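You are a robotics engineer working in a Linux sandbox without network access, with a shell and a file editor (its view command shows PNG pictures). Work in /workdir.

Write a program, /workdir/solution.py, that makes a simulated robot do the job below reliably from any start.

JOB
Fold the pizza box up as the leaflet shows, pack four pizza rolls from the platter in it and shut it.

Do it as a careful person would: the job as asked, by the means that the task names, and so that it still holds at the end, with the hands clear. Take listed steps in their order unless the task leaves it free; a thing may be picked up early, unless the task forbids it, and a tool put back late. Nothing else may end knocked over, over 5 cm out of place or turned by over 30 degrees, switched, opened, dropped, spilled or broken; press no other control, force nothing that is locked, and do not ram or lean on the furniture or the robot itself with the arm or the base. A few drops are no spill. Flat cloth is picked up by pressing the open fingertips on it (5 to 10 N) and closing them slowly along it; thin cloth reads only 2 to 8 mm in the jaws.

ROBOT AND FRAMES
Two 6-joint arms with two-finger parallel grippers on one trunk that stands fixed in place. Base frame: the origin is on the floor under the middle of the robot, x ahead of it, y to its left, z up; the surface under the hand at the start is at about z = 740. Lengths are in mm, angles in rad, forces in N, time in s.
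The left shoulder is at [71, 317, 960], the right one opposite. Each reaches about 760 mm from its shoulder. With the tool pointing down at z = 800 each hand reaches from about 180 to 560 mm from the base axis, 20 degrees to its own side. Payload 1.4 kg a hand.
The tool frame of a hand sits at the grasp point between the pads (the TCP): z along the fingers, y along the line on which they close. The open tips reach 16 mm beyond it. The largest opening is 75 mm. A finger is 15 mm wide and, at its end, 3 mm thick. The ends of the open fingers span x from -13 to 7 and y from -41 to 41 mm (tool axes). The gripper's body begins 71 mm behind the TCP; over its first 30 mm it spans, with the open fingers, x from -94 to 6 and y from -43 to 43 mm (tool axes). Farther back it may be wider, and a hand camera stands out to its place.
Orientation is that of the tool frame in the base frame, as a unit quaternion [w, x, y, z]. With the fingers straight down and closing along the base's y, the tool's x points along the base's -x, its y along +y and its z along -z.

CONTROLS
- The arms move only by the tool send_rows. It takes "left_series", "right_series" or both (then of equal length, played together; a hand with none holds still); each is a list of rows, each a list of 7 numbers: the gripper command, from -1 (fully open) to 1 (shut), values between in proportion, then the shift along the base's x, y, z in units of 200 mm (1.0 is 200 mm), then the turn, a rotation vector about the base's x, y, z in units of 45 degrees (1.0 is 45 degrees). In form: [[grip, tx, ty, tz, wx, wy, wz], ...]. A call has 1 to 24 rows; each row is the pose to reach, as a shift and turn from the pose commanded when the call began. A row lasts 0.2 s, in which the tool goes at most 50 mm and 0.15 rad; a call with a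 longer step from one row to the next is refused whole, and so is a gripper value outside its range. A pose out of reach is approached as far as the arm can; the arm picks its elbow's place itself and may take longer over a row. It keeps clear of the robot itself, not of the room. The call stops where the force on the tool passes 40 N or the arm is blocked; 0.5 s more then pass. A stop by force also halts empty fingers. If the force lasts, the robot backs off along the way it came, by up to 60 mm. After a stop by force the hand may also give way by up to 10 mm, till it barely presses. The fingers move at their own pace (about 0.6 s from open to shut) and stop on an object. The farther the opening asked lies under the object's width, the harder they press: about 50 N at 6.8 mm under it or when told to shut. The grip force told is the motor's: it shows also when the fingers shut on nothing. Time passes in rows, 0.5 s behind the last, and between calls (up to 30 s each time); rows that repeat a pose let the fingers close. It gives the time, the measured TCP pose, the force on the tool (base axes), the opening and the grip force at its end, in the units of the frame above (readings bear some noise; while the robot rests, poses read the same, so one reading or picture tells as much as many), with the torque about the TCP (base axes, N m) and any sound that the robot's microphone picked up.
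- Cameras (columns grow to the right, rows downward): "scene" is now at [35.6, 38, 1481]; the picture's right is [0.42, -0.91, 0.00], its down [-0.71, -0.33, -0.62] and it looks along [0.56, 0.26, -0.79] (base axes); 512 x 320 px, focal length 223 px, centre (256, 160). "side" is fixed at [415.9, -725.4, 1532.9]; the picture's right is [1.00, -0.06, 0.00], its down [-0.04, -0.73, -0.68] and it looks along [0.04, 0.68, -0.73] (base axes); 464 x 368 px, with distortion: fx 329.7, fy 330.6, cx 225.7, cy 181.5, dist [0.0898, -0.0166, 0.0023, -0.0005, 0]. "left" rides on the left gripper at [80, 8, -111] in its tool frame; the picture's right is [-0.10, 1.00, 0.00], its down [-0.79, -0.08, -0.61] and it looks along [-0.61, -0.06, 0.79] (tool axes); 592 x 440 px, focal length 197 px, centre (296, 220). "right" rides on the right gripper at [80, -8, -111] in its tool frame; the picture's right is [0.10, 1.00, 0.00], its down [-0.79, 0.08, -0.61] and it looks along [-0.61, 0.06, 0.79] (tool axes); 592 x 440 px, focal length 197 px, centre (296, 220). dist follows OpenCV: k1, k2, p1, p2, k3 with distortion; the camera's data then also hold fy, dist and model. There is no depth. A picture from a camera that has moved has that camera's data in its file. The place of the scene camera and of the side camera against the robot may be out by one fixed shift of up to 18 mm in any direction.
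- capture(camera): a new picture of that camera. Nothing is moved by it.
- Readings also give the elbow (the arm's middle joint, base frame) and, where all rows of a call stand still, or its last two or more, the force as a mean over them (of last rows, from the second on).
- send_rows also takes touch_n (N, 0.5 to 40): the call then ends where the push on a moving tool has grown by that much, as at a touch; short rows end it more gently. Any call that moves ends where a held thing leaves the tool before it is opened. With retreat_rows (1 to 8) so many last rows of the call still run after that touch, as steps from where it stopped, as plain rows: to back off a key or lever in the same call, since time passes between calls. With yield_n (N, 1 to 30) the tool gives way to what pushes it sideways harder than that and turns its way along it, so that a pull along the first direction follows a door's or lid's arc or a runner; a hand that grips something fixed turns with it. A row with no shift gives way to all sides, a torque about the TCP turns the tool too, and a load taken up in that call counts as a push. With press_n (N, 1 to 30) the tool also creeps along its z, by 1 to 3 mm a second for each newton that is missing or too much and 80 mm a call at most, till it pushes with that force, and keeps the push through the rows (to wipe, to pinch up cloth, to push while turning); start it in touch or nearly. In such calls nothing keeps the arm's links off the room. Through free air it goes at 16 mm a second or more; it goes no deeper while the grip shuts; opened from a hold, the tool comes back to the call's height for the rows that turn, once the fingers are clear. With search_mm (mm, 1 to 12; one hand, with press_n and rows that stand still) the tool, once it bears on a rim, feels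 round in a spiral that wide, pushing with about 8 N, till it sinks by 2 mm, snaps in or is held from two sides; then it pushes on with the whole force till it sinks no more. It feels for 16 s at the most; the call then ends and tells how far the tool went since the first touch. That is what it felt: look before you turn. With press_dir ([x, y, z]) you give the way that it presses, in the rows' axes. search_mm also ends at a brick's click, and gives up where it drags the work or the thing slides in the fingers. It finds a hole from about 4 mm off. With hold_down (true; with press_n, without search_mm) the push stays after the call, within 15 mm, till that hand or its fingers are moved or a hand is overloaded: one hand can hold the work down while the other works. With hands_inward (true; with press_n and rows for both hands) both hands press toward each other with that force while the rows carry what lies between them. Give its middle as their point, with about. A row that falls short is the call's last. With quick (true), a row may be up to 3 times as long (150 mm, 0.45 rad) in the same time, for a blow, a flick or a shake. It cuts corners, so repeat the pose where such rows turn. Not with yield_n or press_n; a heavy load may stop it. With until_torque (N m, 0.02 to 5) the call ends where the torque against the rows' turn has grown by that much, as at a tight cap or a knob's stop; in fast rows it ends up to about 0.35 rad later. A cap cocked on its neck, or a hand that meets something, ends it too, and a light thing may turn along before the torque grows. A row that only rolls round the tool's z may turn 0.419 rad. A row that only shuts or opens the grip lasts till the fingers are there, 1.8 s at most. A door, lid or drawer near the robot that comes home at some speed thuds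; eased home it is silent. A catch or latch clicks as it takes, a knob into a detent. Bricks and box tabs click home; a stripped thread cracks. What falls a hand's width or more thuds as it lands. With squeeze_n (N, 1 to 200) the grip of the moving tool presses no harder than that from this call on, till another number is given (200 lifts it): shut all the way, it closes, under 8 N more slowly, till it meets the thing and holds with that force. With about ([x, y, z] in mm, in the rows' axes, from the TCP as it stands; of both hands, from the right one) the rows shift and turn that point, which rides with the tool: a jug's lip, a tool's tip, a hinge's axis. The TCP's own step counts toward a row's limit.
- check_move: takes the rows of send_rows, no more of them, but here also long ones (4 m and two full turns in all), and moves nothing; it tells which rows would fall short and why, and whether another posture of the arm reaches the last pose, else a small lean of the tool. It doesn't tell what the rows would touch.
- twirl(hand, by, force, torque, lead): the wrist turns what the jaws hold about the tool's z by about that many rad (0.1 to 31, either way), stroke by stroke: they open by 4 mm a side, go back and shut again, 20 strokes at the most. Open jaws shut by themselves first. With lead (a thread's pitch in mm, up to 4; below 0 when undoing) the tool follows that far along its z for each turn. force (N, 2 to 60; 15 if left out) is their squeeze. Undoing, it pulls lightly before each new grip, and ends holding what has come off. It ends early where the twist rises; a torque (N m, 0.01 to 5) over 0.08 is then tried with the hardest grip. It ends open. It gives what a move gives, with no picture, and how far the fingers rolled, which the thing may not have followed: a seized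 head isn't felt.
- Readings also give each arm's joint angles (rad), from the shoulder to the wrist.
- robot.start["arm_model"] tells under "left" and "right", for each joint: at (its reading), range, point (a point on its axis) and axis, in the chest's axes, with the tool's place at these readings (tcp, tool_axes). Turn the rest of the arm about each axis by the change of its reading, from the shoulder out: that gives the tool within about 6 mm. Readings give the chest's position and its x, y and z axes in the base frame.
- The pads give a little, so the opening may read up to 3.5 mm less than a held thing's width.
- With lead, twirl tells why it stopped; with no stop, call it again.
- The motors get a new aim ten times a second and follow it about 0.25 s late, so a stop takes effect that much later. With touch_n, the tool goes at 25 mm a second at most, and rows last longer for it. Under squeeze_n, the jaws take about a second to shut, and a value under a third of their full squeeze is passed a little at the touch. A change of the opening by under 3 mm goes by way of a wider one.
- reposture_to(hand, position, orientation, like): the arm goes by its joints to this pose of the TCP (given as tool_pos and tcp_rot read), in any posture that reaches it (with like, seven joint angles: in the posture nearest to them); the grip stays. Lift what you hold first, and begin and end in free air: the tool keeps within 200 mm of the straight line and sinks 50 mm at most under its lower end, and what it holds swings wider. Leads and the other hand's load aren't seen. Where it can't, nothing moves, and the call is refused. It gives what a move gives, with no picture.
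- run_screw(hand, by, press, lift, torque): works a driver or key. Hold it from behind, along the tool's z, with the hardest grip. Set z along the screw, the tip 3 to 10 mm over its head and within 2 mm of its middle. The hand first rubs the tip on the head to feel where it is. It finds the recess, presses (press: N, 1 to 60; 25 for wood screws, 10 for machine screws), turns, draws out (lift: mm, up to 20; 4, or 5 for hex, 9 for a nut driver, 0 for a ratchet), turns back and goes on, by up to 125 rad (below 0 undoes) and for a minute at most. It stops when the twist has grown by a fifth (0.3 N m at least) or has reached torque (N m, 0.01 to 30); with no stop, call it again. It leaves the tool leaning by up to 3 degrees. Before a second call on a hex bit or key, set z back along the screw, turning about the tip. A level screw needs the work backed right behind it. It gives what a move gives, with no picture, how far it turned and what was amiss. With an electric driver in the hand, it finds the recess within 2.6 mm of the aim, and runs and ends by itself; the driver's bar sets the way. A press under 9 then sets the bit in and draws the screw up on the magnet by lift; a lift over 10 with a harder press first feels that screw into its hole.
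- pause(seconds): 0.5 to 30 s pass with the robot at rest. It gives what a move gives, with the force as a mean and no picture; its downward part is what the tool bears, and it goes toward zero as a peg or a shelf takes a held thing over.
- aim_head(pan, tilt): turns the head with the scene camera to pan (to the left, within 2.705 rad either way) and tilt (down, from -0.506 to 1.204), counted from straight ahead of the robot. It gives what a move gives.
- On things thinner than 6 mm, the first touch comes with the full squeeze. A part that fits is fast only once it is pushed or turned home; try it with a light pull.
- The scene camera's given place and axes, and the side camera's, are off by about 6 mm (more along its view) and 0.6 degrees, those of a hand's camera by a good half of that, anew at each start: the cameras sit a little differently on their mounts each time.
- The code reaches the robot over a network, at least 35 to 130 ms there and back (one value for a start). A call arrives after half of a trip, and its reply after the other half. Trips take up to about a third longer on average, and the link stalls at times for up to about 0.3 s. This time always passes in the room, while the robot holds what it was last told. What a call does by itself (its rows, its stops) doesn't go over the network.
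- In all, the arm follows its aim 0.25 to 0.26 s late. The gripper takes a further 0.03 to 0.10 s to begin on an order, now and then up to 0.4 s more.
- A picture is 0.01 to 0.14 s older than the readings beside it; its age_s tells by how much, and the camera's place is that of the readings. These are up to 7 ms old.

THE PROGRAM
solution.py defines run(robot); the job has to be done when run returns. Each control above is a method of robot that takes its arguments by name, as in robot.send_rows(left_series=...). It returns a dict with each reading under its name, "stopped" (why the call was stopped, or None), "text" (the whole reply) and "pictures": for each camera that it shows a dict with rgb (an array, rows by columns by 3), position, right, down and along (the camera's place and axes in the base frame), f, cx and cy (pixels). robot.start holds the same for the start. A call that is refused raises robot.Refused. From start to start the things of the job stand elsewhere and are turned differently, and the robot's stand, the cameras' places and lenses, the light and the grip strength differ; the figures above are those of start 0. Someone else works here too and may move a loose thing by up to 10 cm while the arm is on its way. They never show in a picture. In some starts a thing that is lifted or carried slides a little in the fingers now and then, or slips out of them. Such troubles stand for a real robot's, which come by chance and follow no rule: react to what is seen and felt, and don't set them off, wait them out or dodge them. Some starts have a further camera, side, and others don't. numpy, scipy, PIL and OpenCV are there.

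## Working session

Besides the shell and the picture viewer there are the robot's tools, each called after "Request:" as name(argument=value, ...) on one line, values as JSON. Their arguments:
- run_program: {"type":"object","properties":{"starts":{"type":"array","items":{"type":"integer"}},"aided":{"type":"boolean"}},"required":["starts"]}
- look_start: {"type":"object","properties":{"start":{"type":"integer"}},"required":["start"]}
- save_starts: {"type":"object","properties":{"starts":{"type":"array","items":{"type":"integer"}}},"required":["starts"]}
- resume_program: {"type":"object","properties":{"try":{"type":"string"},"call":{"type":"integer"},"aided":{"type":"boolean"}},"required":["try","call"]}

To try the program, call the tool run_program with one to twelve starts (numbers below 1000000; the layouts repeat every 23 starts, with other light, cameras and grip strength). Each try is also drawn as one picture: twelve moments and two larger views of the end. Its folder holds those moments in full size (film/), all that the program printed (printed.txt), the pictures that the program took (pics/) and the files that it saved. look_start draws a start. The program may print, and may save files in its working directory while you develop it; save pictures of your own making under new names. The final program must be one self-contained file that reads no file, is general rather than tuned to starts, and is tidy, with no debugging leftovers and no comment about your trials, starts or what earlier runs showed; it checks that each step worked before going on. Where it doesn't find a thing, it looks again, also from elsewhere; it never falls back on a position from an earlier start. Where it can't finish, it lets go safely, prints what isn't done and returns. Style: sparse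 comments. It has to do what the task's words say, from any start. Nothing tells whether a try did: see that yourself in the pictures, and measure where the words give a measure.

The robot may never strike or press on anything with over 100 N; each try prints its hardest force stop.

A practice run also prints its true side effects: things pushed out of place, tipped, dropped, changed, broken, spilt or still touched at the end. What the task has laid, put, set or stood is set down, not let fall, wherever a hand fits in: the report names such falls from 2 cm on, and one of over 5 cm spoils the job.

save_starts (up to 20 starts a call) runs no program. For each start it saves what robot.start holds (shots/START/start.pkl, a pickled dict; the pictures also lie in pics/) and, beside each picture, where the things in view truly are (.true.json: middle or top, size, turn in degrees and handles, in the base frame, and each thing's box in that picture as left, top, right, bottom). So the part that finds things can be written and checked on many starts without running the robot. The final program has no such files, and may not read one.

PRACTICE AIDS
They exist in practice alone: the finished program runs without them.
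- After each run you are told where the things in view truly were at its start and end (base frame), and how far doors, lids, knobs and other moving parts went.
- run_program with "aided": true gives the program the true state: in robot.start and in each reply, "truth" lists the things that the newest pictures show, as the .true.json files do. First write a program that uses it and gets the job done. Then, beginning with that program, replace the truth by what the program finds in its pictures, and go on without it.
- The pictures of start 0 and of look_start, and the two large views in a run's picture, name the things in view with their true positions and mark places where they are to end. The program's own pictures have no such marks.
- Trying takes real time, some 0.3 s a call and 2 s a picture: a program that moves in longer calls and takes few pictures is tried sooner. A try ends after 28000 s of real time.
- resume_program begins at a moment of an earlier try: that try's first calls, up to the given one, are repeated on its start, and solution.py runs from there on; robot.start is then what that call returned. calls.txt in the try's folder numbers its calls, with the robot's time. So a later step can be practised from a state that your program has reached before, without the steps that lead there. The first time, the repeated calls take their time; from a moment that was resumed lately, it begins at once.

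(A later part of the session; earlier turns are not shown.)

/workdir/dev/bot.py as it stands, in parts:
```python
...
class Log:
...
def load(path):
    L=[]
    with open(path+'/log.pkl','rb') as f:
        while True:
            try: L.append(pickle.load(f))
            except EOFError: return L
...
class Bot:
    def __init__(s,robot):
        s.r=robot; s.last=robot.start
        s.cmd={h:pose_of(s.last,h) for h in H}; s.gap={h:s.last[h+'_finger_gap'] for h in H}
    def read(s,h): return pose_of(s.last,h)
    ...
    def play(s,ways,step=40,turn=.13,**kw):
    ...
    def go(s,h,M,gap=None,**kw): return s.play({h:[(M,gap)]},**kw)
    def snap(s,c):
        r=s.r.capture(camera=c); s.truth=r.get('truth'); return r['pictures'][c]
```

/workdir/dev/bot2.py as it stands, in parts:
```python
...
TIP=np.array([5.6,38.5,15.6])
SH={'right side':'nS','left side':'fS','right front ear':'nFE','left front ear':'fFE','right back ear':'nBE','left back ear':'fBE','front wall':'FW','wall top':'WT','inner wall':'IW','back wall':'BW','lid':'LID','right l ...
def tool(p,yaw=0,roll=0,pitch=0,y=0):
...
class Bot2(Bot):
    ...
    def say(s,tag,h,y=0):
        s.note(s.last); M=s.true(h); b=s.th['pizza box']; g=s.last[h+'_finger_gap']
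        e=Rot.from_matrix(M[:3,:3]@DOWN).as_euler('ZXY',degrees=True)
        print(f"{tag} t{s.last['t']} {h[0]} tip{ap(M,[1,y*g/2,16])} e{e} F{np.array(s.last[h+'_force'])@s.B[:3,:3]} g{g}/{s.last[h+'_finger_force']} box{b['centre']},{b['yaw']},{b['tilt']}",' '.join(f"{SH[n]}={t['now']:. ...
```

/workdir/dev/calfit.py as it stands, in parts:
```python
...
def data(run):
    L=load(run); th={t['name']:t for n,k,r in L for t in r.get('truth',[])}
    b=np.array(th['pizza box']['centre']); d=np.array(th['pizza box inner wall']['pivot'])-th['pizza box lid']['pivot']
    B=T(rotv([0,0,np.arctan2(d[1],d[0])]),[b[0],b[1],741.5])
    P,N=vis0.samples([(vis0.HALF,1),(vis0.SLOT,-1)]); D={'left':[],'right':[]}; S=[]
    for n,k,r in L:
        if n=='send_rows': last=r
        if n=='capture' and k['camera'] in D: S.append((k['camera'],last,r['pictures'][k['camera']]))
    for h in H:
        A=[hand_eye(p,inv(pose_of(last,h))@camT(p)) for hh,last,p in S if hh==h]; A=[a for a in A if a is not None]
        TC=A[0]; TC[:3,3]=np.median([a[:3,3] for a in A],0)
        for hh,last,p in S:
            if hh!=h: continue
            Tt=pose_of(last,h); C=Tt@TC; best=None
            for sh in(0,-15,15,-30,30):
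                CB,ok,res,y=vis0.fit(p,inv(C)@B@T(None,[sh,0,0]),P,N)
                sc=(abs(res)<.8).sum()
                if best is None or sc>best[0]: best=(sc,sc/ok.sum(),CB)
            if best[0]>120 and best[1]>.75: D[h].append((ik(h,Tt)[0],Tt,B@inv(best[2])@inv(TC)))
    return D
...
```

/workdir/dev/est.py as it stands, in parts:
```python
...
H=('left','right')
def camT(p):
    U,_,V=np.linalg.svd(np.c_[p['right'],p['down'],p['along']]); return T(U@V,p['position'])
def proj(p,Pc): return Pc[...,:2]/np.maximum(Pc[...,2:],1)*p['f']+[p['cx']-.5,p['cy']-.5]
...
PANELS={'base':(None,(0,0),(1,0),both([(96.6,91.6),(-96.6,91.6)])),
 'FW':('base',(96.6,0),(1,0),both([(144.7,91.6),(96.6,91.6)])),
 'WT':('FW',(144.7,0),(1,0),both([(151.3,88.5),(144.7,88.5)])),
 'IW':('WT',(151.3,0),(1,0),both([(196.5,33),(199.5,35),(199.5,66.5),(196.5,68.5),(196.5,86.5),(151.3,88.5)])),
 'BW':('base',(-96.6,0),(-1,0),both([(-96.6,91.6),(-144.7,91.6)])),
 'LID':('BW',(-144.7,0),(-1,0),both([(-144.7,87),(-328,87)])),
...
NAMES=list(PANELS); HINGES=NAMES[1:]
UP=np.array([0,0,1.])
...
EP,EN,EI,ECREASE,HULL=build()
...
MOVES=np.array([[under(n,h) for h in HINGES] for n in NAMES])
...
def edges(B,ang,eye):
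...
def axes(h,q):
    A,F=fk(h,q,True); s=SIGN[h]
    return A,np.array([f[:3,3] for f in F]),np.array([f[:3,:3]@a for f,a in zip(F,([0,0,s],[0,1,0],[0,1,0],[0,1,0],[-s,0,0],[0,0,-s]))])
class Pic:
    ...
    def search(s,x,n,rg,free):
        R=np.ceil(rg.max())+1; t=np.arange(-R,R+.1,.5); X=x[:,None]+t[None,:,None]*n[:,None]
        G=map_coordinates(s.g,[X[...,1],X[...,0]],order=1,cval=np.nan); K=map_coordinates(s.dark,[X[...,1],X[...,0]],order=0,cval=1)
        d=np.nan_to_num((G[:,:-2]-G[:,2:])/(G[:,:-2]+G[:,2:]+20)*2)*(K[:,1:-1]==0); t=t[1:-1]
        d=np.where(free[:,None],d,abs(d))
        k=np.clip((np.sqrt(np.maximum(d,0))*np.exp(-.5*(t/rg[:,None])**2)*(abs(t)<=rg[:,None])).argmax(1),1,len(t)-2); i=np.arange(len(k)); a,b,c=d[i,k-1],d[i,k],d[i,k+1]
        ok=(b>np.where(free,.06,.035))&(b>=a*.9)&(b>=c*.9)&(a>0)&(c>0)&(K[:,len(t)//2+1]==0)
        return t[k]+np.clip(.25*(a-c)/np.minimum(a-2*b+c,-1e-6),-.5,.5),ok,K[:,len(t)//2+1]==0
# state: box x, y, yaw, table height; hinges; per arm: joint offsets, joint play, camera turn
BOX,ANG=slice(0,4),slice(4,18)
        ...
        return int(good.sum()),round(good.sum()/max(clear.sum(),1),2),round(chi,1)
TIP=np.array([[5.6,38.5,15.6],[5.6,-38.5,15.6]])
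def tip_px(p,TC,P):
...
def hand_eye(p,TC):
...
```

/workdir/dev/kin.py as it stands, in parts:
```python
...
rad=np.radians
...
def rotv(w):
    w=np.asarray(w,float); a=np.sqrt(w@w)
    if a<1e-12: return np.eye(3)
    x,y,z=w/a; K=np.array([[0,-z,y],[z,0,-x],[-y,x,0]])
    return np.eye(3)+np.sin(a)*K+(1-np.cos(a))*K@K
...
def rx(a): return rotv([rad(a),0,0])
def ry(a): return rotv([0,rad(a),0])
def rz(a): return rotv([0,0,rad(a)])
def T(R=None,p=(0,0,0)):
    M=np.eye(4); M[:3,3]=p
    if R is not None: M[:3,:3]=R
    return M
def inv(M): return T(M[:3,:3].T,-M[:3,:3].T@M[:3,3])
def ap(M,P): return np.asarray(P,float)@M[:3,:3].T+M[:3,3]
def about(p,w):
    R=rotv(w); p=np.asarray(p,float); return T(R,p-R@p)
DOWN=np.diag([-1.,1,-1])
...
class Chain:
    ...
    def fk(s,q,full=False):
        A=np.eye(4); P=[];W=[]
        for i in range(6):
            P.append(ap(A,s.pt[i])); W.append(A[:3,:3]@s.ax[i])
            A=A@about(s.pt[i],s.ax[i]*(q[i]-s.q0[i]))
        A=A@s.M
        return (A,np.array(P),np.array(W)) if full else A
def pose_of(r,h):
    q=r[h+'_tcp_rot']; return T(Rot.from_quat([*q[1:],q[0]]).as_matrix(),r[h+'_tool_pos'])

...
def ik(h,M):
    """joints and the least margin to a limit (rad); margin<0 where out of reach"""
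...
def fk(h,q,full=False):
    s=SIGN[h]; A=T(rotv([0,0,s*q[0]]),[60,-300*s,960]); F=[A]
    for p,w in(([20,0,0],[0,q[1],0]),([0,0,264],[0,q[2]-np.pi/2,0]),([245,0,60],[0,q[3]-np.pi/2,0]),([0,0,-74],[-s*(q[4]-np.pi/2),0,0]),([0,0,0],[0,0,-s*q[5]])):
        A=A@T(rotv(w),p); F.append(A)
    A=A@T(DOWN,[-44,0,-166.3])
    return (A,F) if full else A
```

```bash
cd /workdir; python3 - <<'E'
s=open('dev/est.py').read()
a=s.index('# state: box'); b=s.index('TIP=np.array')
new='''def gravity(h,q):
    _,pt,ax=axes(h,q); _,F=fk(h,q,True); out=np.zeros(6)
    for i,c,m in((1,[0,0,132],1.3),(2,[122,0,55],1.),(3,[0,0,-50],.45),(4,[0,0,-10],.4),(5,[-10,0,-75],.75)):
        out[:i+1]+=(np.cross(ap(F[i],c)-pt[:i+1],[0,0,-9.81e-3*m])*ax[:i+1]).sum(1)
    return (out-[0,10.5,5,0,0,0])[1:5]
# state: box x, y, yaw, table height; hinges; then for each arm its errors
BOX,ANG=slice(0,4),slice(4,18); NX=66
def part(a,b): return {h:slice(18+24*i+a,18+24*i+b) for i,h in enumerate(H)}
OFF,PLAY,CAM,SHIFT,TILT,SAG=part(0,6),part(6,12),part(12,15),part(15,18),part(18,20),part(20,24)
SPLAY=rad([.17,.12,.15,.35,.35,.3])
class Est:
    def __init__(s,start):
        s.x=np.zeros(NX); sd=np.zeros(NX); s.x[3]=740; sd[BOX]=[10,10,.03,1.5]; sd[ANG]=1e-3
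        for h in H:
            sd[OFF[h]]=rad([1.2,.7,.9,3,2.5,3]); sd[PLAY[h]]=SPLAY; sd[CAM[h]]=rad(.4); sd[SHIFT[h]]=15; sd[TILT[h]]=rad(.5); sd[SAG[h]]=rad([.05,.1,.6,.6])
            s.x[SAG[h]]=rad([.05,.05,.3,.3])
        s.P=np.diag(sd**2); s.TC={}; s.q={h:None for h in H}
    def box(s,x=None):
        x=s.x if x is None else x
        return T(rotv([0,0,x[2]]),[x[0],x[1],x[3]])
    def ang(s,n): return np.degrees(s.x[4+HINGES.index(n)])
    def guess(s,n,deg,sd):
        i=4+HINGES.index(n); s.x[i]=rad(deg); s.P[i]=0; s.P[:,i]=0; s.P[i,i]=rad(sd)**2
    def shake(s,mm,deg): s.P[[0,1,2],[0,1,2]]+=[mm**2,mm**2,rad(deg)**2]
    def dq(s,h,q,x):
        return x[OFF[h]]+x[PLAY[h]]+np.r_[0,x[SAG[h]]*gravity(h,q),0]
    def mount(s,h,x): return T(None,x[SHIFT[h]])@about([400,0,760],[*x[TILT[h]],0])
    def true(s,h,q): return s.mount(h,s.x)@fk(h,q+s.dq(h,q,s.x))
    def aim(s,h,M):
        q=ik(h,inv(s.mount(h,s.x))@M)[0]; return fk(h,q-s.dq(h,q,s.x))
    def moved(s,h,q):
        if s.q[h] is not None:
            rho=np.ones(NX); rho[PLAY[h]]=np.exp(-abs(q-s.q[h])/.15-abs(q-s.q[h]).max()/1.)
            s.x*=rho; s.P*=np.outer(rho,rho); i=np.arange(NX)[PLAY[h]]; s.P[i,i]+=SPLAY**2*(1-rho[i]**2)
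        s.q[h]=q
    def camera(s,h,q,x):
        A,pt,ax=axes(h,q+s.dq(h,q,x)); M=s.mount(h,x); A=M@A
        return about(A[:3,3],A[:3,:3]@x[CAM[h]])@A@s.TC[h],A,ap(M,pt),ax@M[:3,:3].T
    def lines(s,h,q,p,x):
        C,A,pt,ax=s.camera(h,q,x); B=s.box(x); Ci=inv(C)
        P1,P2,D,out,seen,free,Fw=edges(B,x[ANG],C[:3,3]); Pc=ap(Ci,P1); u=proj(p,Pc)
        seen&=(Pc[:,2]>25)&(u>2).all(1)&(u<np.array(p['rgb'].shape[1::-1])-3).all(1)
        t=proj(p,ap(Ci,P1+D*.5))-u; ln=np.linalg.norm(t,axis=1)+1e-9; n=np.c_[t[:,1],-t[:,0]]/ln[:,None]
        n*=np.sign(((proj(p,ap(Ci,P1+out*.5))-u)*n).sum(1))[:,None]
        w2=np.maximum(((proj(p,ap(Ci,P2))-u)*n).sum(1),0)
        z=np.maximum(Pc[:,2],1); g=(np.c_[n,-(n*Pc[:,:2]).sum(1)/z]*p['f']/z[:,None])@C[:3,:3].T
        mom=np.cross(P1,g); spin=lambda pt,ax:mom@ax.T-g@np.cross(ax,pt).T
        Jm=np.zeros((len(u),NX)); Jm[:,[0,1,3]]=g; Jm[:,2:3]=spin(B[None,:3,3],UP[None])
        hp=np.array([ap(f,[*PANELS[k][1],0]) for f,k in zip(Fw[1:],HINGES)]); ha=np.array([f[:3,:3]@np.cross([*PANELS[k][2],0],UP) for f,k in zip(Fw[1:],HINGES)])
        Jm[:,ANG]=spin(hp,ha)*MOVES[EI]
        Jm[:,OFF[h]]=Jm[:,PLAY[h]]=-spin(pt,ax); Jm[:,CAM[h]]=-spin(A[:3,3],A[:3,:3].T)
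        Jm[:,SHIFT[h]]=-g; Jm[:,TILT[h]]=-spin([400,0,760],np.eye(3)[:2]); Jm[:,SAG[h]]=Jm[:,OFF[h]][:,1:5]*gravity(h,q)
        k=np.where(seen)[0]
        return k,u[k],n[k],w2[k],free[k],Jm[k],np.minimum(ln[k]*8/4,1)
    def update(s,h,q,p,draw=None,mask=None):
        s.moved(h,q); pic=Pic(p); x=s.x.copy(); Pi=np.linalg.inv(s.P); Pn=s.P
        if mask is not None: pic.dark|=mask
        for it,loose in enumerate((1000,400,150,60,25,10,4,2,1,1)):
            k,u,n,w2,free,Jm,dens=s.lines(h,q,p,x)
            if len(k)<10: return 0,0,9
            rg=np.clip(3*np.sqrt(((Jm@Pn)*Jm).sum(1))+1.5+w2/2,2,45)
            off,ok,clear=pic.search(u+n*w2[:,None]/2,n,rg,free); off+=w2/2
            dx=np.zeros(NX)
            for _ in range(4):
                r=off-Jm@dx; r=np.where(abs(r-w2)<abs(r),r-w2,r); sig=np.maximum(rg/4,.6)
                w=ok*dens/(1+(r/sig)**2)/(2.*loose)/(1+.3*w2)
                Hs=Pi+Jm.T@(Jm*w[:,None]); dx+=np.linalg.solve(Hs,Jm.T@(w*r)-Pi@(x+dx-s.x))
            x+=dx; Pn=np.linalg.inv(Hs)
        good=ok&(abs(r)<1.2); d=x-s.x; chi=d@Pi@d
        s.share={NAMES[i]:(int(good[EI[k]==i].sum()),int(clear[EI[k]==i].sum())) for i in set(EI[k])}
        s.x,s.P=x,(Pn+Pn.T)/2
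        if draw:
            im=cv2.resize(p['rgb'][...,::-1],None,fx=2,fy=2,interpolation=cv2.INTER_CUBIC)
            for a,g,c in zip(u,good,clear): cv2.circle(im,tuple(int(v) for v in np.round(a*2+.5)),1,(0,200,0) if g else(0,0,255) if c else(255,100,0),-1)
            cv2.imwrite(draw,im[::-1,::-1])
        return int(good.sum()),round(float(good.sum()/max(clear.sum(),1)),2),round(float(chi),1)
def balls(h,M):
    A,F=fk(h,ik(h,M)[0],True); out=[]
    for f,a,b,r,n in((F[1],[0,0,0],[0,0,264],45,6),(F[2],[0,0,0],[50,0,60],45,2),(F[2],[50,0,60],[245,0,60],40,6),(F[3],[0,0,0],[60,0,-25],42,2),(F[3],[70,0,-74],[0,0,-74],38,3),(A,[-44,0,-166],[-44,0,-105],38,3),(A,[-70,0,-80],[-20,0,-80],50,2),(A,[-30,0,-45],[-30,0,-45],45,1),(A,[0,0,0],[0,0,0],20,1),(A,[20,0,-130],[85,0,-118],22,3)):
        out+=[[*c,r] for c in ap(f,np.linspace(a,b,n))]
    return np.array(out)
def apart(Ml,Mr):
    a,b=balls('left',Ml),balls('right',Mr)
    return (np.linalg.norm(a[:,None,:3]-b[None,:,:3],axis=2)-a[:,None,3]-b[None,:,3]).min()
'''
open('dev/est.py','w').write(s[:a]+new+s[b:])
E
cat > tmp/e.py <<'E'
import sys; sys.path.insert(0,'/workdir/dev')
from bot import load,pose_of
from est import *
np.set_printoptions(precision=1,suppress=True,linewidth=200)
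for run,B in(('runs/006_start0',[451,-81.2,rad(97.6)]),('runs/006_start14',[479,-61,rad(81)])):
  L=load(run); e=Est(L[0][2]); e.x[:3]=B; S=[]
  for n,k,r in L:
    if n=='send_rows': last=r
    if n=='capture' and k['camera'] in H: S.append((k['camera'],last,r['pictures'][k['camera']]))
  for h in H:
    A=[hand_eye(p,inv(pose_of(last,h))@camT(p)) for hh,last,p in S if hh==h]; e.TC[h]=[a for a in A if a is not None][0]
  S=S[:1]+S[13:36]+S[48:]; out=[]
  for i,(h,last,p) in enumerate(S):
    q=ik(h,pose_of(last,h))[0]; e.moved(h,q); A=inv(e.box())@e.true(h,q); r=e.update(h,q,p)
    out.append(f'{h[0]}{r}{np.linalg.norm((inv(e.box())@e.true(h,q)-A)[:3,3]):.1f}')
  print(*out); print(e.x[:4],[(np.degrees(e.x[OFF[h]]),e.x[SHIFT[h]],np.degrees(e.x[SAG[h]])) for h in H])
  for h in H: M=pose_of(L[0][2],h); print((e.true(h,ik(h,M)[0])-M)[:3,3])
for n,k,r in load('runs/005_start0'):
    if n=='send_rows' and 43<r['t']<50: print(round(apart(pose_of(r,'left'),pose_of(r,'right'))),'leant' in r['text'],end=';')
E
python3 tmp/e.py
cat > dev/bot3.py <<'E'
from bot import *
from est import *
np.set_printoptions(precision=1,suppress=True,linewidth=220)
SH={'right side':'nS','left side':'fS','right front ear':'nFE','left front ear':'fFE','right back ear':'nBE','left back ear':'fBE','front wall':'FW','wall top':'WT','inner wall':'IW','back wall':'BW','lid':'LID','right lid wing':'nW','left lid wing':'fW','lid flap':'FL'}
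L_,R_=H
def tool(p,yaw=0,roll=0,pitch=0,y=0):
    R=rz(yaw)@rx(roll)@ry(pitch)@DOWN
    return T(R,np.array(p,float)-R@[1,y,16])
class Bot3(Bot):
    def __init__(s,robot):
        super().__init__(robot); s.th={}; s.note(robot.start); s.e=Est(robot.start); s.k=0
        b=s.th['pizza box']; s.e.x[:3]=[*b['centre'][:2],rad(b['yaw']-90)]; s.bias={h:np.zeros(3) for h in H}; s.eyed=set()
        s.out=open('out.txt','w',buffering=1); sys.stdout=s.out; s.tb=s.e.x[:3].copy()
    def note(s,r):
        s.fresh={t['name'].replace('pizza box ',''):t for t in r.get('truth',[])}; s.th.update(s.fresh)
    @property
    def B(s): return s.e.box()
    def true(s,h): return inv(s.B)@s.e.true(h,ik(h,s.read(h))[0])
    def tocmd(s,h,M): return s.e.aim(h,s.B@T(None,s.bias[h])@M)
    def mv(s,h,way,**kw):
        way=[(s.tocmd(h,M),g) for M,g in way]; o=H[h=='left']
        c=min(apart(*((M,s.cmd[o]) if h=='left' else (s.cmd[o],M))) for M,g in way)
        if c<15: print('NEAR',round(c))
        return s.play({h:way},**kw)
    def to(s,h,M,g=None,**kw): return s.mv(h,[(M,g)],**kw)
    def exact(s,h,M,g=None,tol=1.,**kw):
        s.bias[h]=np.zeros(3)
        for k in range(4):
            s.to(h,M,g,**kw); err=(M-s.true(h))[:3,3]
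            if np.linalg.norm(err)<tol or k==3: break
            s.bias[h]+=err*.8
    def look(s,h,cheat=True):
        p=s.snap(h); TC=inv(s.read(h))@camT(p)
        if h not in s.eyed:
            X=hand_eye(p,TC) if s.last[h+'_finger_gap']>74 else None
            s.e.TC[h]=TC if X is None else X
            if X is not None: s.eyed.add(h)
            else: print('NO EYE')
        if cheat:
            s.note({'truth':s.truth})
            for n,t in s.th.items():
                if n in SH and(abs(t['now'])>.5 or abs(s.e.ang(SH[n]))>.5): s.e.guess(SH[n],t['now'],1 if n in s.fresh else 10)
            b=s.th['pizza box']; tb=np.array([*b['centre'][:2],rad(b['yaw']-90)]); d=tb-s.tb; d[2]=(d[2]+np.pi)%(2*np.pi)-np.pi
            if abs(d).max()>0: s.e.x[:3]+=d; s.e.shake(1,.6); s.tb=tb
        A=s.true(h); s.k+=1; r=s.e.update(h,ik(h,s.read(h))[0],p,f'o{s.k:02d}.png')
        print('look',s.k,h,r,(s.true(h)-A)[:3,3])
    def say(s,tag,h,y=0):
        s.note(s.last); M=s.true(h); b=s.th['pizza box']; g=s.last[h+'_finger_gap']
        e=Rot.from_matrix(M[:3,:3]@DOWN).as_euler('ZXY',degrees=True)
        print(f"{tag} t{s.last['t']} {h[0]} {ap(M,[1,y*g/2,16])} e{e.round()} F{(np.array(s.last[h+'_force'])@s.B[:3,:3]).round()} g{g}/{s.last[h+'_finger_force']:.0f} box{np.int_(b['centre'])},{b['yaw']:.0f},{b['tilt']}",' '.join(f"{SH[n]}={t['now']:.0f}" for n,t in s.fresh.items() if n in SH and abs(t['now'])>.6))
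    def prep(s):
        s.go('right',T(DOWN,[350,-350,950])); s.r.aim_head(pan=-0.1,tilt=1.05); s.snap('scene')
        s.to(R_,tool([-60,0,110],-30),75); s.look(R_)
        s.to(R_,tool([-120,60,70],-10,-25),75); s.look(R_)
        s.to(R_,tool([-200,100,120],-60),75); s.look(R_)
        s.to(L_,tool([110,0,80],-140,0,-10),75); s.look(L_)
import sys
E
cat > dev/exp.py <<'E'
from bot3 import *
def run(robot):
    robot=Log(robot); b=Bot3(robot); b.prep()
    hold=lambda z:tool([170,0,z],-140,0,-30)
    b.to(L_,hold(25),0); b.look(L_)
    for z in (6,3,0,-4,-8):
        b.to(L_,hold(z),0,step=10); b.say(f'z{z}',L_)
    R=R_; X=-55
    f=lambda y,z,roll=-10,g=60:(tool([X,y,z],0,roll,0,g/2),g)
    b.to(R,*f(146,50)); b.look(R)
    b.exact(R,*f(144,6)); b.look(R); b.exact(R,*f(143,5)); b.say('hover',R,1)
    for z in (2,1,0):
        b.to(R,*f(143,z),step=10); b.say(f'z{z}',R,1)
    for y in (141,139,137,135):
        b.to(R,*f(y,0),step=10); b.say(f'y{y}',R,1)
    b.snap(R)
    arc=lambda a,r,roll:f(91.6+r*np.cos(rad(a)),1.5+r*np.sin(rad(a))-1.5,roll)
    for a in (5,10,20,30,40):
        b.to(R,*arc(a,44,-10-a/3),step=10); b.say(f'a{a}',R,1)
    b.snap(R); b.snap(L_)
    for a,r,ro in ((45,38,-25),(55,34,-20),(70,34,-15),(50,34,-20),(90,36,-5),(70,36,-15),(50,36,-20),(110,38,10),(90,38,0),(70,38,-10),(130,40,25),(110,40,10),(90,40,0),(70,40,-10)):
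        b.to(R,*arc(a,r,ro),step=10); b.say(f'a{a}',R,1)
    for k in range(3):
        b.last=robot.pause(seconds=8); b.say('wait',R)
    b.look(R); b.look(L_); b.snap('scene')
E
```

```text
r(329, 0.99, 3.6)10.8 r(343, 0.89, 0.6)1.5 r(181, 0.91, 1.9)3.3 r(165, 0.87, 1.8)2.1 r(461, 0.96, 1.8)1.3 r(435, 0.9, 1.7)1.1 r(392, 0.93, 1.9)1.2 r(260, 0.93, 2.0)1.5 r(257, 0.95, 3.2)0.8 r(283, 0.87, 1.6)1.0 r(249, 0.97, 1.3)1.7 r(274, 0.99, 3.0)2.7 r(132, 0.89, 1.8)1.1 r(201, 0.9, 8.9)4.1 r(253, 0.95, 2.4)1.4 r(278, 0.93, 3.6)2.3 r(249, 0.97, 1.7)2.0 r(271, 0.94, 1.6)1.9 r(206, 0.94, 0.8)1.4 r(317, 0.94, 1.3)1.9 r(273, 0.93, 0.8)1.2 r(186, 0.99, 1.1)1.4 r(432, 0.9, 1.7)1.3 l(381, 0.93, 3.1)15.8 l(404, 0.96, 10.0)17.1 l(376, 0.96, 19.6)9.2 l(333, 0.95, 5.4)4.2 l(408, 0.97, 7.9)3.4 l(317, 0.97, 2.8)3.0 l(348, 0.91, 2.3)2.4 l(247, 0.98, 1.9)1.8 l(242, 0.92, 7.1)4.1 l(192, 0.89, 1.8)2.4 l(299, 0.86, 3.4)3.1 l(371, 0.93, 3.6)2.9 l(291, 0.95, 0.6)1.5 l(320, 0.94, 0.5)0.5 l(376, 0.91, 1.1)1.6 l(302, 0.86, 0.4)0.6 l(212, 0.99, 2.2)2.4 l(358, 0.96, 0.4)0.1 l(406, 0.88, 1.2)1.7 l(339, 0.86, 2.2)2.0 l(314, 0.88, 1.8)1.8 l(316, 0.92, 0.5)0.9 l(203, 0.87, 0.8)1.5
[447.1 -81.4   1.7 740. ] [(array([ 0.4, -0.4,  1. , -2.4, -0.5, -2.4]), array([-6.3,  0.5,  3. ]), array([-0. ,  0.1,  0.5,  0.6])), (array([-0.1,  0.5, -0.3,  5.2,  1. ,  1.8]), array([15.1,  0. , -0.6]), array([0.1, 0. , 0.7, 0.3]))]
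[-0.6  4.4 -1.1]
[ -0.  -16.3  -1.3]
r(311, 0.96, 2.8)5.1 r(346, 0.88, 8.2)2.9 r(212, 0.93, 1.2)2.1 r(252, 0.88, 1.0)1.7 r(282, 0.97, 1.5)1.2 r(192, 0.94, 1.4)1.2 r(462, 0.95, 1.4)0.9 r(439, 0.95, 1.6)1.3 r(250, 0.96, 4.2)2.0 r(334, 0.95, 2.0)1.0 r(245, 0.99, 0.2)0.1 r(267, 0.98, 1.7)1.6 r(138, 0.86, 1.4)1.2 r(215, 0.93, 1.2)1.2 r(226, 0.99, 2.6)2.1 r(224, 0.91, 0.7)0.7 r(242, 0.97, 0.3)1.0 r(318, 0.95, 0.7)1.5 r(249, 0.93, 1.4)1.5 r(183, 0.99, 1.5)1.6 r(422, 0.94, 2.1)1.7 r(264, 0.97, 0.3)0.8 r(254, 0.98, 0.5)1.0 l(405, 0.9, 3.7)16.7 l(84, 0.21, 32.5)17.8 l(136, 0.45, 3.7)3.4 l(32, 0.09, 5.1)4.0 l(126, 0.31, 10.8)7.4 l(194, 0.8, 39.3)12.0 l(259, 0.84, 37.0)7.7 l(248, 0.87, 19.0)5.3 l(206, 0.53, 11.1)5.9 l(251, 0.94, 31.3)6.6 l(290, 0.72, 6.0)3.9 l(178, 0.48, 9.1)5.6 l(377, 0.9, 20.2)7.3 l(151, 0.45, 11.7)5.4 l(300, 0.93, 13.2)5.8 l(225, 0.87, 18.4)4.1 l(180, 0.83, 6.5)2.4 l(222, 0.98, 4.0)3.4 l(241, 0.91, 13.5)4.9 l(240, 0.98, 4.8)2.9 l(184, 0.85, 23.8)6.4 l(341, 0.9, 5.6)4.1 l(264, 0.94, 3.2)2.7
[482.  -63.9   1.4 739.8] [(array([-0.4, -0.1,  2.8, -4.6,  0.1,  3.7]), array([-0.2, -1.2, 13.9]), array([0.1, 0.2, 0.6, 0.9])), (array([ 0.1, -0.2,  0.2, -1.7,  3.6, -1.9]), array([-6.6,  7.6,  2. ]), array([0.1, 0. , 0.7, 0.4]))]
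[ 0.7 -4.7  5.7]
[ 2.8  5.  -0.6]
52 False;1 True;52 False;100 False;2 False;1 True;
```

Request:
run_program(starts=[0], aided=true)

```text
start 0: the program ran to its end; ended at 83 s after 60 calls; force stops 0; side effects: pizza box inner is still touched; picture: runs/007_start0/film.png
truly, at the start (base frame, mm): pizza box middle [451.0, -81.0, 741.0], turned -172.0 degrees; pizza roll middle [540.0, 298.0, 754.0], turned 57.0 degrees; pizza box inside top [451.0, -82.0, 743.0], turned -172.0 degrees; pizza roll middle [577.0, 384.0, 754.0], turned -143.0 degrees; pizza roll middle [461.0, 332.0, 754.0], turned -23.0 degrees; pizza roll middle [498.0, 418.0, 754.0], turned 137.0 degrees; pizza box right front ear middle [320.0, 26.0, 741.0], turned to -0.0 degrees (shut 90.0, open 0.0); pizza box right side middle [336.0, -96.0, 741.0], turned to 0.0 degrees (shut 90.0, open 0.0); pizza box front wall middle [435.0, 39.0, 741.0], turned to -0.0 degrees (shut 90.0, open 0.0); pizza box wall top middle [432.0, 66.0, 741.0], turned to -0.0 degrees (shut 90.0, open 0.0); pizza box inner wall middle [428.0, 93.0, 741.0], turned to 0.0 degrees (shut 90.0, open 0.0); pizza box right back ear middle [352.0, -215.0, 741.0], turned to 0.0 degrees (shut 90.0, open 0.0); pizza box back wall middle [467.0, -200.0, 741.0], turned to -0.0 degrees (shut 90.0, open 0.0); pizza box left front ear middle [550.0, 56.0, 741.0], turned to -0.0 degrees (shut 90.0, open 0.0); pizza box left side middle [566.0, -65.0, 741.0], turned to 0.0 degrees (shut 90.0, open 0.0); pizza box right lid wing middle [377.0, -332.0, 741.0], turned to 0.0 degrees (shut 90.0, open 0.0)
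truly, at the end (base frame, mm): pizza box middle [455.0, -84.0, 741.0], turned -173.0 degrees; pizza roll middle [540.0, 298.0, 754.0], turned 57.0 degrees; pizza box inside top [455.0, -85.0, 743.0], turned -173.0 degrees; pizza roll middle [577.0, 384.0, 754.0], turned -143.0 degrees; pizza roll middle [461.0, 332.0, 754.0], turned -23.0 degrees; pizza roll middle [498.0, 418.0, 754.0], turned 137.0 degrees; pizza box inner wall middle [433.0, 90.0, 741.0], turned to 0.1 degrees (shut 90.0, open 0.0); pizza box wall top middle [436.0, 63.0, 741.0], turned to -0.1 degrees (shut 90.0, open 0.0); pizza box front wall middle [440.0, 36.0, 741.0], turned to -0.0 degrees (shut 90.0, open 0.0); pizza box right side middle [340.0, -98.0, 742.0], turned to 0.0 degrees (shut 90.0, open 0.0); pizza box right back ear middle [355.0, -217.0, 742.0], turned to 0.0 degrees (shut 90.0, open 0.0); pizza box back wall middle [470.0, -203.0, 742.0], turned to 0.1 degrees (shut 90.0, open 0.0); pizza box right front ear middle [325.0, 24.0, 742.0], turned to 0.0 degrees (shut 90.0, open 0.0); pizza box left front ear middle [554.0, 52.0, 742.0], turned to -0.0 degrees (shut 90.0, open 0.0); pizza box right lid wing middle [380.0, -334.0, 742.0], turned to -0.0 degrees (shut 90.0, open 0.0); pizza box lid middle [484.0, -318.0, 742.0], turned to -0.1 degrees (shut 90.0, open 0.0)
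truly, parts that move: pizza box right front ear turns from 90 (shut) to 0 (open) degrees: -0 at the start, -0 to -0 on the way, 0 at the end; pizza box right side turns from 90 (shut) to 0 (open) degrees: 0 at the start, 0 to 0 on the way, 0 at the end; pizza box front wall turns from 90 (shut) to 0 (open) degrees: -0 at the start, -0 to -0 on the way, -0 at the end; pizza box wall top turns from 90 (shut) to 0 (open) degrees: -0 at the start, -0.1 to -0 on the way, -0.1 at the end; pizza box inner wall turns from 90 (shut) to 0 (open) degrees: 0 at the start, 0 to 0.1 on the way, 0.1 at the end; pizza box right back ear turns from 90 (shut) to 0 (open) degrees: 0 at the start, 0 to 0 on the way, 0 at the end; pizza box back wall turns from 90 (shut) to 0 (open) degrees: -0 at the start, -0 to 0.1 on the way, 0.1 at the end; pizza box left front ear turns from 90 (shut) to 0 (open) degrees: -0 at the start, -0 to -0 on the way, -0 at the end
```

```bash
cd /workdir; cat $(ls -d runs/* | tail -1)/out.txt
```

```text
look 1 right (343, 0.98, 3.6) [-12.8  -0.1   1.2]
look 2 right (234, 0.89, 1.5) [-2.2 -0.2 -2.3]
look 3 right (398, 0.99, 2.7) [ 2.1 -0.2 -0.5]
look 4 left (409, 0.94, 1.5) [-4.   7.3  2.3]
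look 5 left (410, 0.9, 0.6) [1.1 1.6 0.1]
z6 t18.7 l [170.5   0.5   6.2] e[-140.    0.  -30.] F[1. 1. 2.] g0.0/37 box[451 -81 741],-172,0 
z3 t19.6 l [170.3   0.1   6. ] e[-140.    0.  -30.] F[1. 1. 2.] g0.0/38 box[451 -81 742],-172,0 
z0 t20.4 l [170.1  -0.4   6.2] e[-140.    0.  -30.] F[2. 2. 5.] g0.0/37 box[451 -81 742],-173,0 
z-4 t21.3 l [169.   -1.9   5.6] e[-140.    0.  -31.] F[1. 3. 6.] g0.0/37 box[453 -82 742],-173,0 
z-8 t22.1 l [168.2  -3.6   5.6] e[-140.    1.  -31.] F[2. 3. 7.] g0.0/38 box[454 -83 742],-173,0 
look 6 right (312, 0.97, 4.5) [-0.1  0.5  0.2]
look 7 right (199, 0.99, 1.9) [ 1.1  0.1 -0. ]
hover t29.0 r [-55.  142.9   4.9] e[  0. -10.   0.] F[-1.  1.  1.] g60.0/0 box[454 -83 741],-173,0 
z2 t29.8 r [-54.8 142.4   2.5] e[  0. -10.   0.] F[-1.  2.  0.] g60.0/0 box[454 -83 741],-173,0 
z1 t30.6 r [-55.1 142.6   1.5] e[ -0. -10.   0.] F[-1.  3.  3.] g60.0/0 box[454 -83 741],-173,0 
z0 t31.4 r [-54.7 142.7   1.6] e[ -0. -10.   0.] F[0. 2. 1.] g60.0/0 box[454 -83 741],-173,0 
y141 t32.3 r [-54.9 142.7   1.6] e[  0. -10.   1.] F[-2.  4.  4.] g60.0/0 box[454 -83 741],-173,0 
y139 t33.1 r [-55.6 142.5   1.7] e[ 0. -9.  1.] F[-1.  2.  3.] g60.2/0 box[454 -83 741],-173,0 
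y137 t34.0 r [-55.7 142.4   1.6] e[-0. -9.  1.] F[-0.  3.  3.] g60.2/0 box[454 -83 741],-173,0 
y135 t34.8 r [-55.9 142.4   1.6] e[-0. -9.  1.] F[-1.  3.  3.] g60.2/1 box[454 -83 741],-173,0 
a5 t35.8 r [-56.  140.5   2.4] e[ -0. -10.   0.] F[ 4. -2.  0.] g60.2/0 box[454 -83 741],-173,0 
a10 t36.6 r [-55.8 138.5   5.4] e[ -0. -12.   0.] F[ 2. -3. -3.] g60.0/0 box[454 -83 742],-173,0 
a20 t37.5 r [-53.9 132.4  14.1] e[  0. -16.   0.] F[-1. -2.  1.] g60.0/0 box[454 -83 742],-173,0 
a30 t38.3 r [-53.4 129.9  20.4] e[ -0. -20.   0.] F[ 2. -4. -2.] g60.0/0 box[454 -83 742],-173,0 
a40 t39.1 r [-53.3 125.   26.9] e[ -0. -23.   0.] F[ 3. -4. -3.] g60.0/0 box[454 -83 742],-173,0 
a45 t40.4 r [-51.9 117.1  26.7] e[ -0. -25.   0.] F[-1.  0.  1.] g60.0/0 box[454 -83 742],-173,0 
a55 t41.5 r [-53.6 110.2  28.6] e[  0. -20.   0.] F[-1.  1. -0.] g60.0/0 box[454 -83 742],-173,0 
a70 t42.5 r [-53.9 102.2  32.1] e[ -0. -15.   0.] F[-1.  2. -1.] g60.0/0 box[454 -83 742],-173,0 
a50 t43.6 r [-55.2 113.4  24.3] e[ -0. -20.   0.] F[ 1. -2. -0.] g60.0/0 box[454 -83 742],-173,0 
a90 t44.8 r [-53.5  91.3  37. ] e[ 0. -5. -0.] F[-3.  6.  2.] g60.0/0 box[455 -83 742],-173,0 
a70 t45.8 r [-54.5 103.1  32.3] e[ -0. -15.   0.] F[ 1. -3. -1.] g60.0/0 box[455 -83 742],-173,0 
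a50 t46.9 r [-57.2 115.   26.2] e[  0. -20.   0.] F[ 4. -5. -3.] g60.0/0 box[455 -83 742],-173,0 
a110 t48.6 r [-53.3  77.8  36.2] e[-0. 10. -0.] F[-3.  7.  0.] g60.0/0 box[455 -83 742],-173,0 
a90 t49.6 r [-54.1  91.1  37.3] e[0. 0. 0.] F[ 2. -4. -1.] g60.0/0 box[455 -83 742],-173,0 
a70 t50.6 r [-54.  105.5  34.3] e[  0. -10.   0.] F[ 1. -3. -2.] g60.0/0 box[455 -83 742],-173,0 
a130 t52.5 r [-54.   66.2  31.6] e[ 0. 25.  0.] F[-2. 10.  2.] g60.0/0 box[455 -83 742],-173,0 
a110 t53.7 r [-54.   79.8  35.4] e[-0. 11.  0.] F[ 2. -7. -1.] g60.0/0 box[455 -83 742],-173,0 
a90 t54.9 r [-55.4  91.2  37.2] e[-0.  0. -0.] F[ 1. -2. -1.] g60.0/0 box[455 -83 742],-173,0 
a70 t55.9 r [-54.1 104.3  36.6] e[ -0. -10.   0.] F[ 1. -4. -0.] g60.0/0 box[455 -83 742],-173,0 
wait t64.5 r [-54.3  75.   41.4] e[-0. -9.  0.] F[ 1. -1. -0.] g60.0/0 box[455 -83 742],-173,0 
wait t73.1 r [-54.3  75.1  41.5] e[-0. -9.  0.] F[ 1. -1. -1.] g60.0/0 box[455 -83 742],-173,0 
wait t81.7 r [-54.3  75.2  41.5] e[-0. -9.  0.] F[ 1. -0. -0.] g60.0/0 box[455 -84 741],-173,0 
look 8 right (228, 0.96, 0.3) [-0.7 -0.3  0.1]
look 9 left (390, 0.89, 0.7) [-0.2 -0.1  0.7]
```

```bash
cd /workdir; ls; ls dev runs; wc -l dev/*.py; cat solution.py
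```

```text
dev
pics
runs
shots
solution.py
start0
tmp
dev:
bot.py
bot2.py
bot3.py
calfit.py
est.py
exp.py
kin.py
mont.py
vis0.py

runs:
003_start0
004_start0
005_start0
006_start0
006_start14
007_start0
   58 dev/bot.py
   38 dev/bot2.py
   57 dev/bot3.py
   28 dev/calfit.py
  191 dev/est.py
   25 dev/exp.py
   65 dev/kin.py
   18 dev/mont.py
   58 dev/vis0.py
  538 total
import sys; sys.path.insert(0,'/workdir/dev'); sys.dont_write_bytecode=True
from exp import run
```

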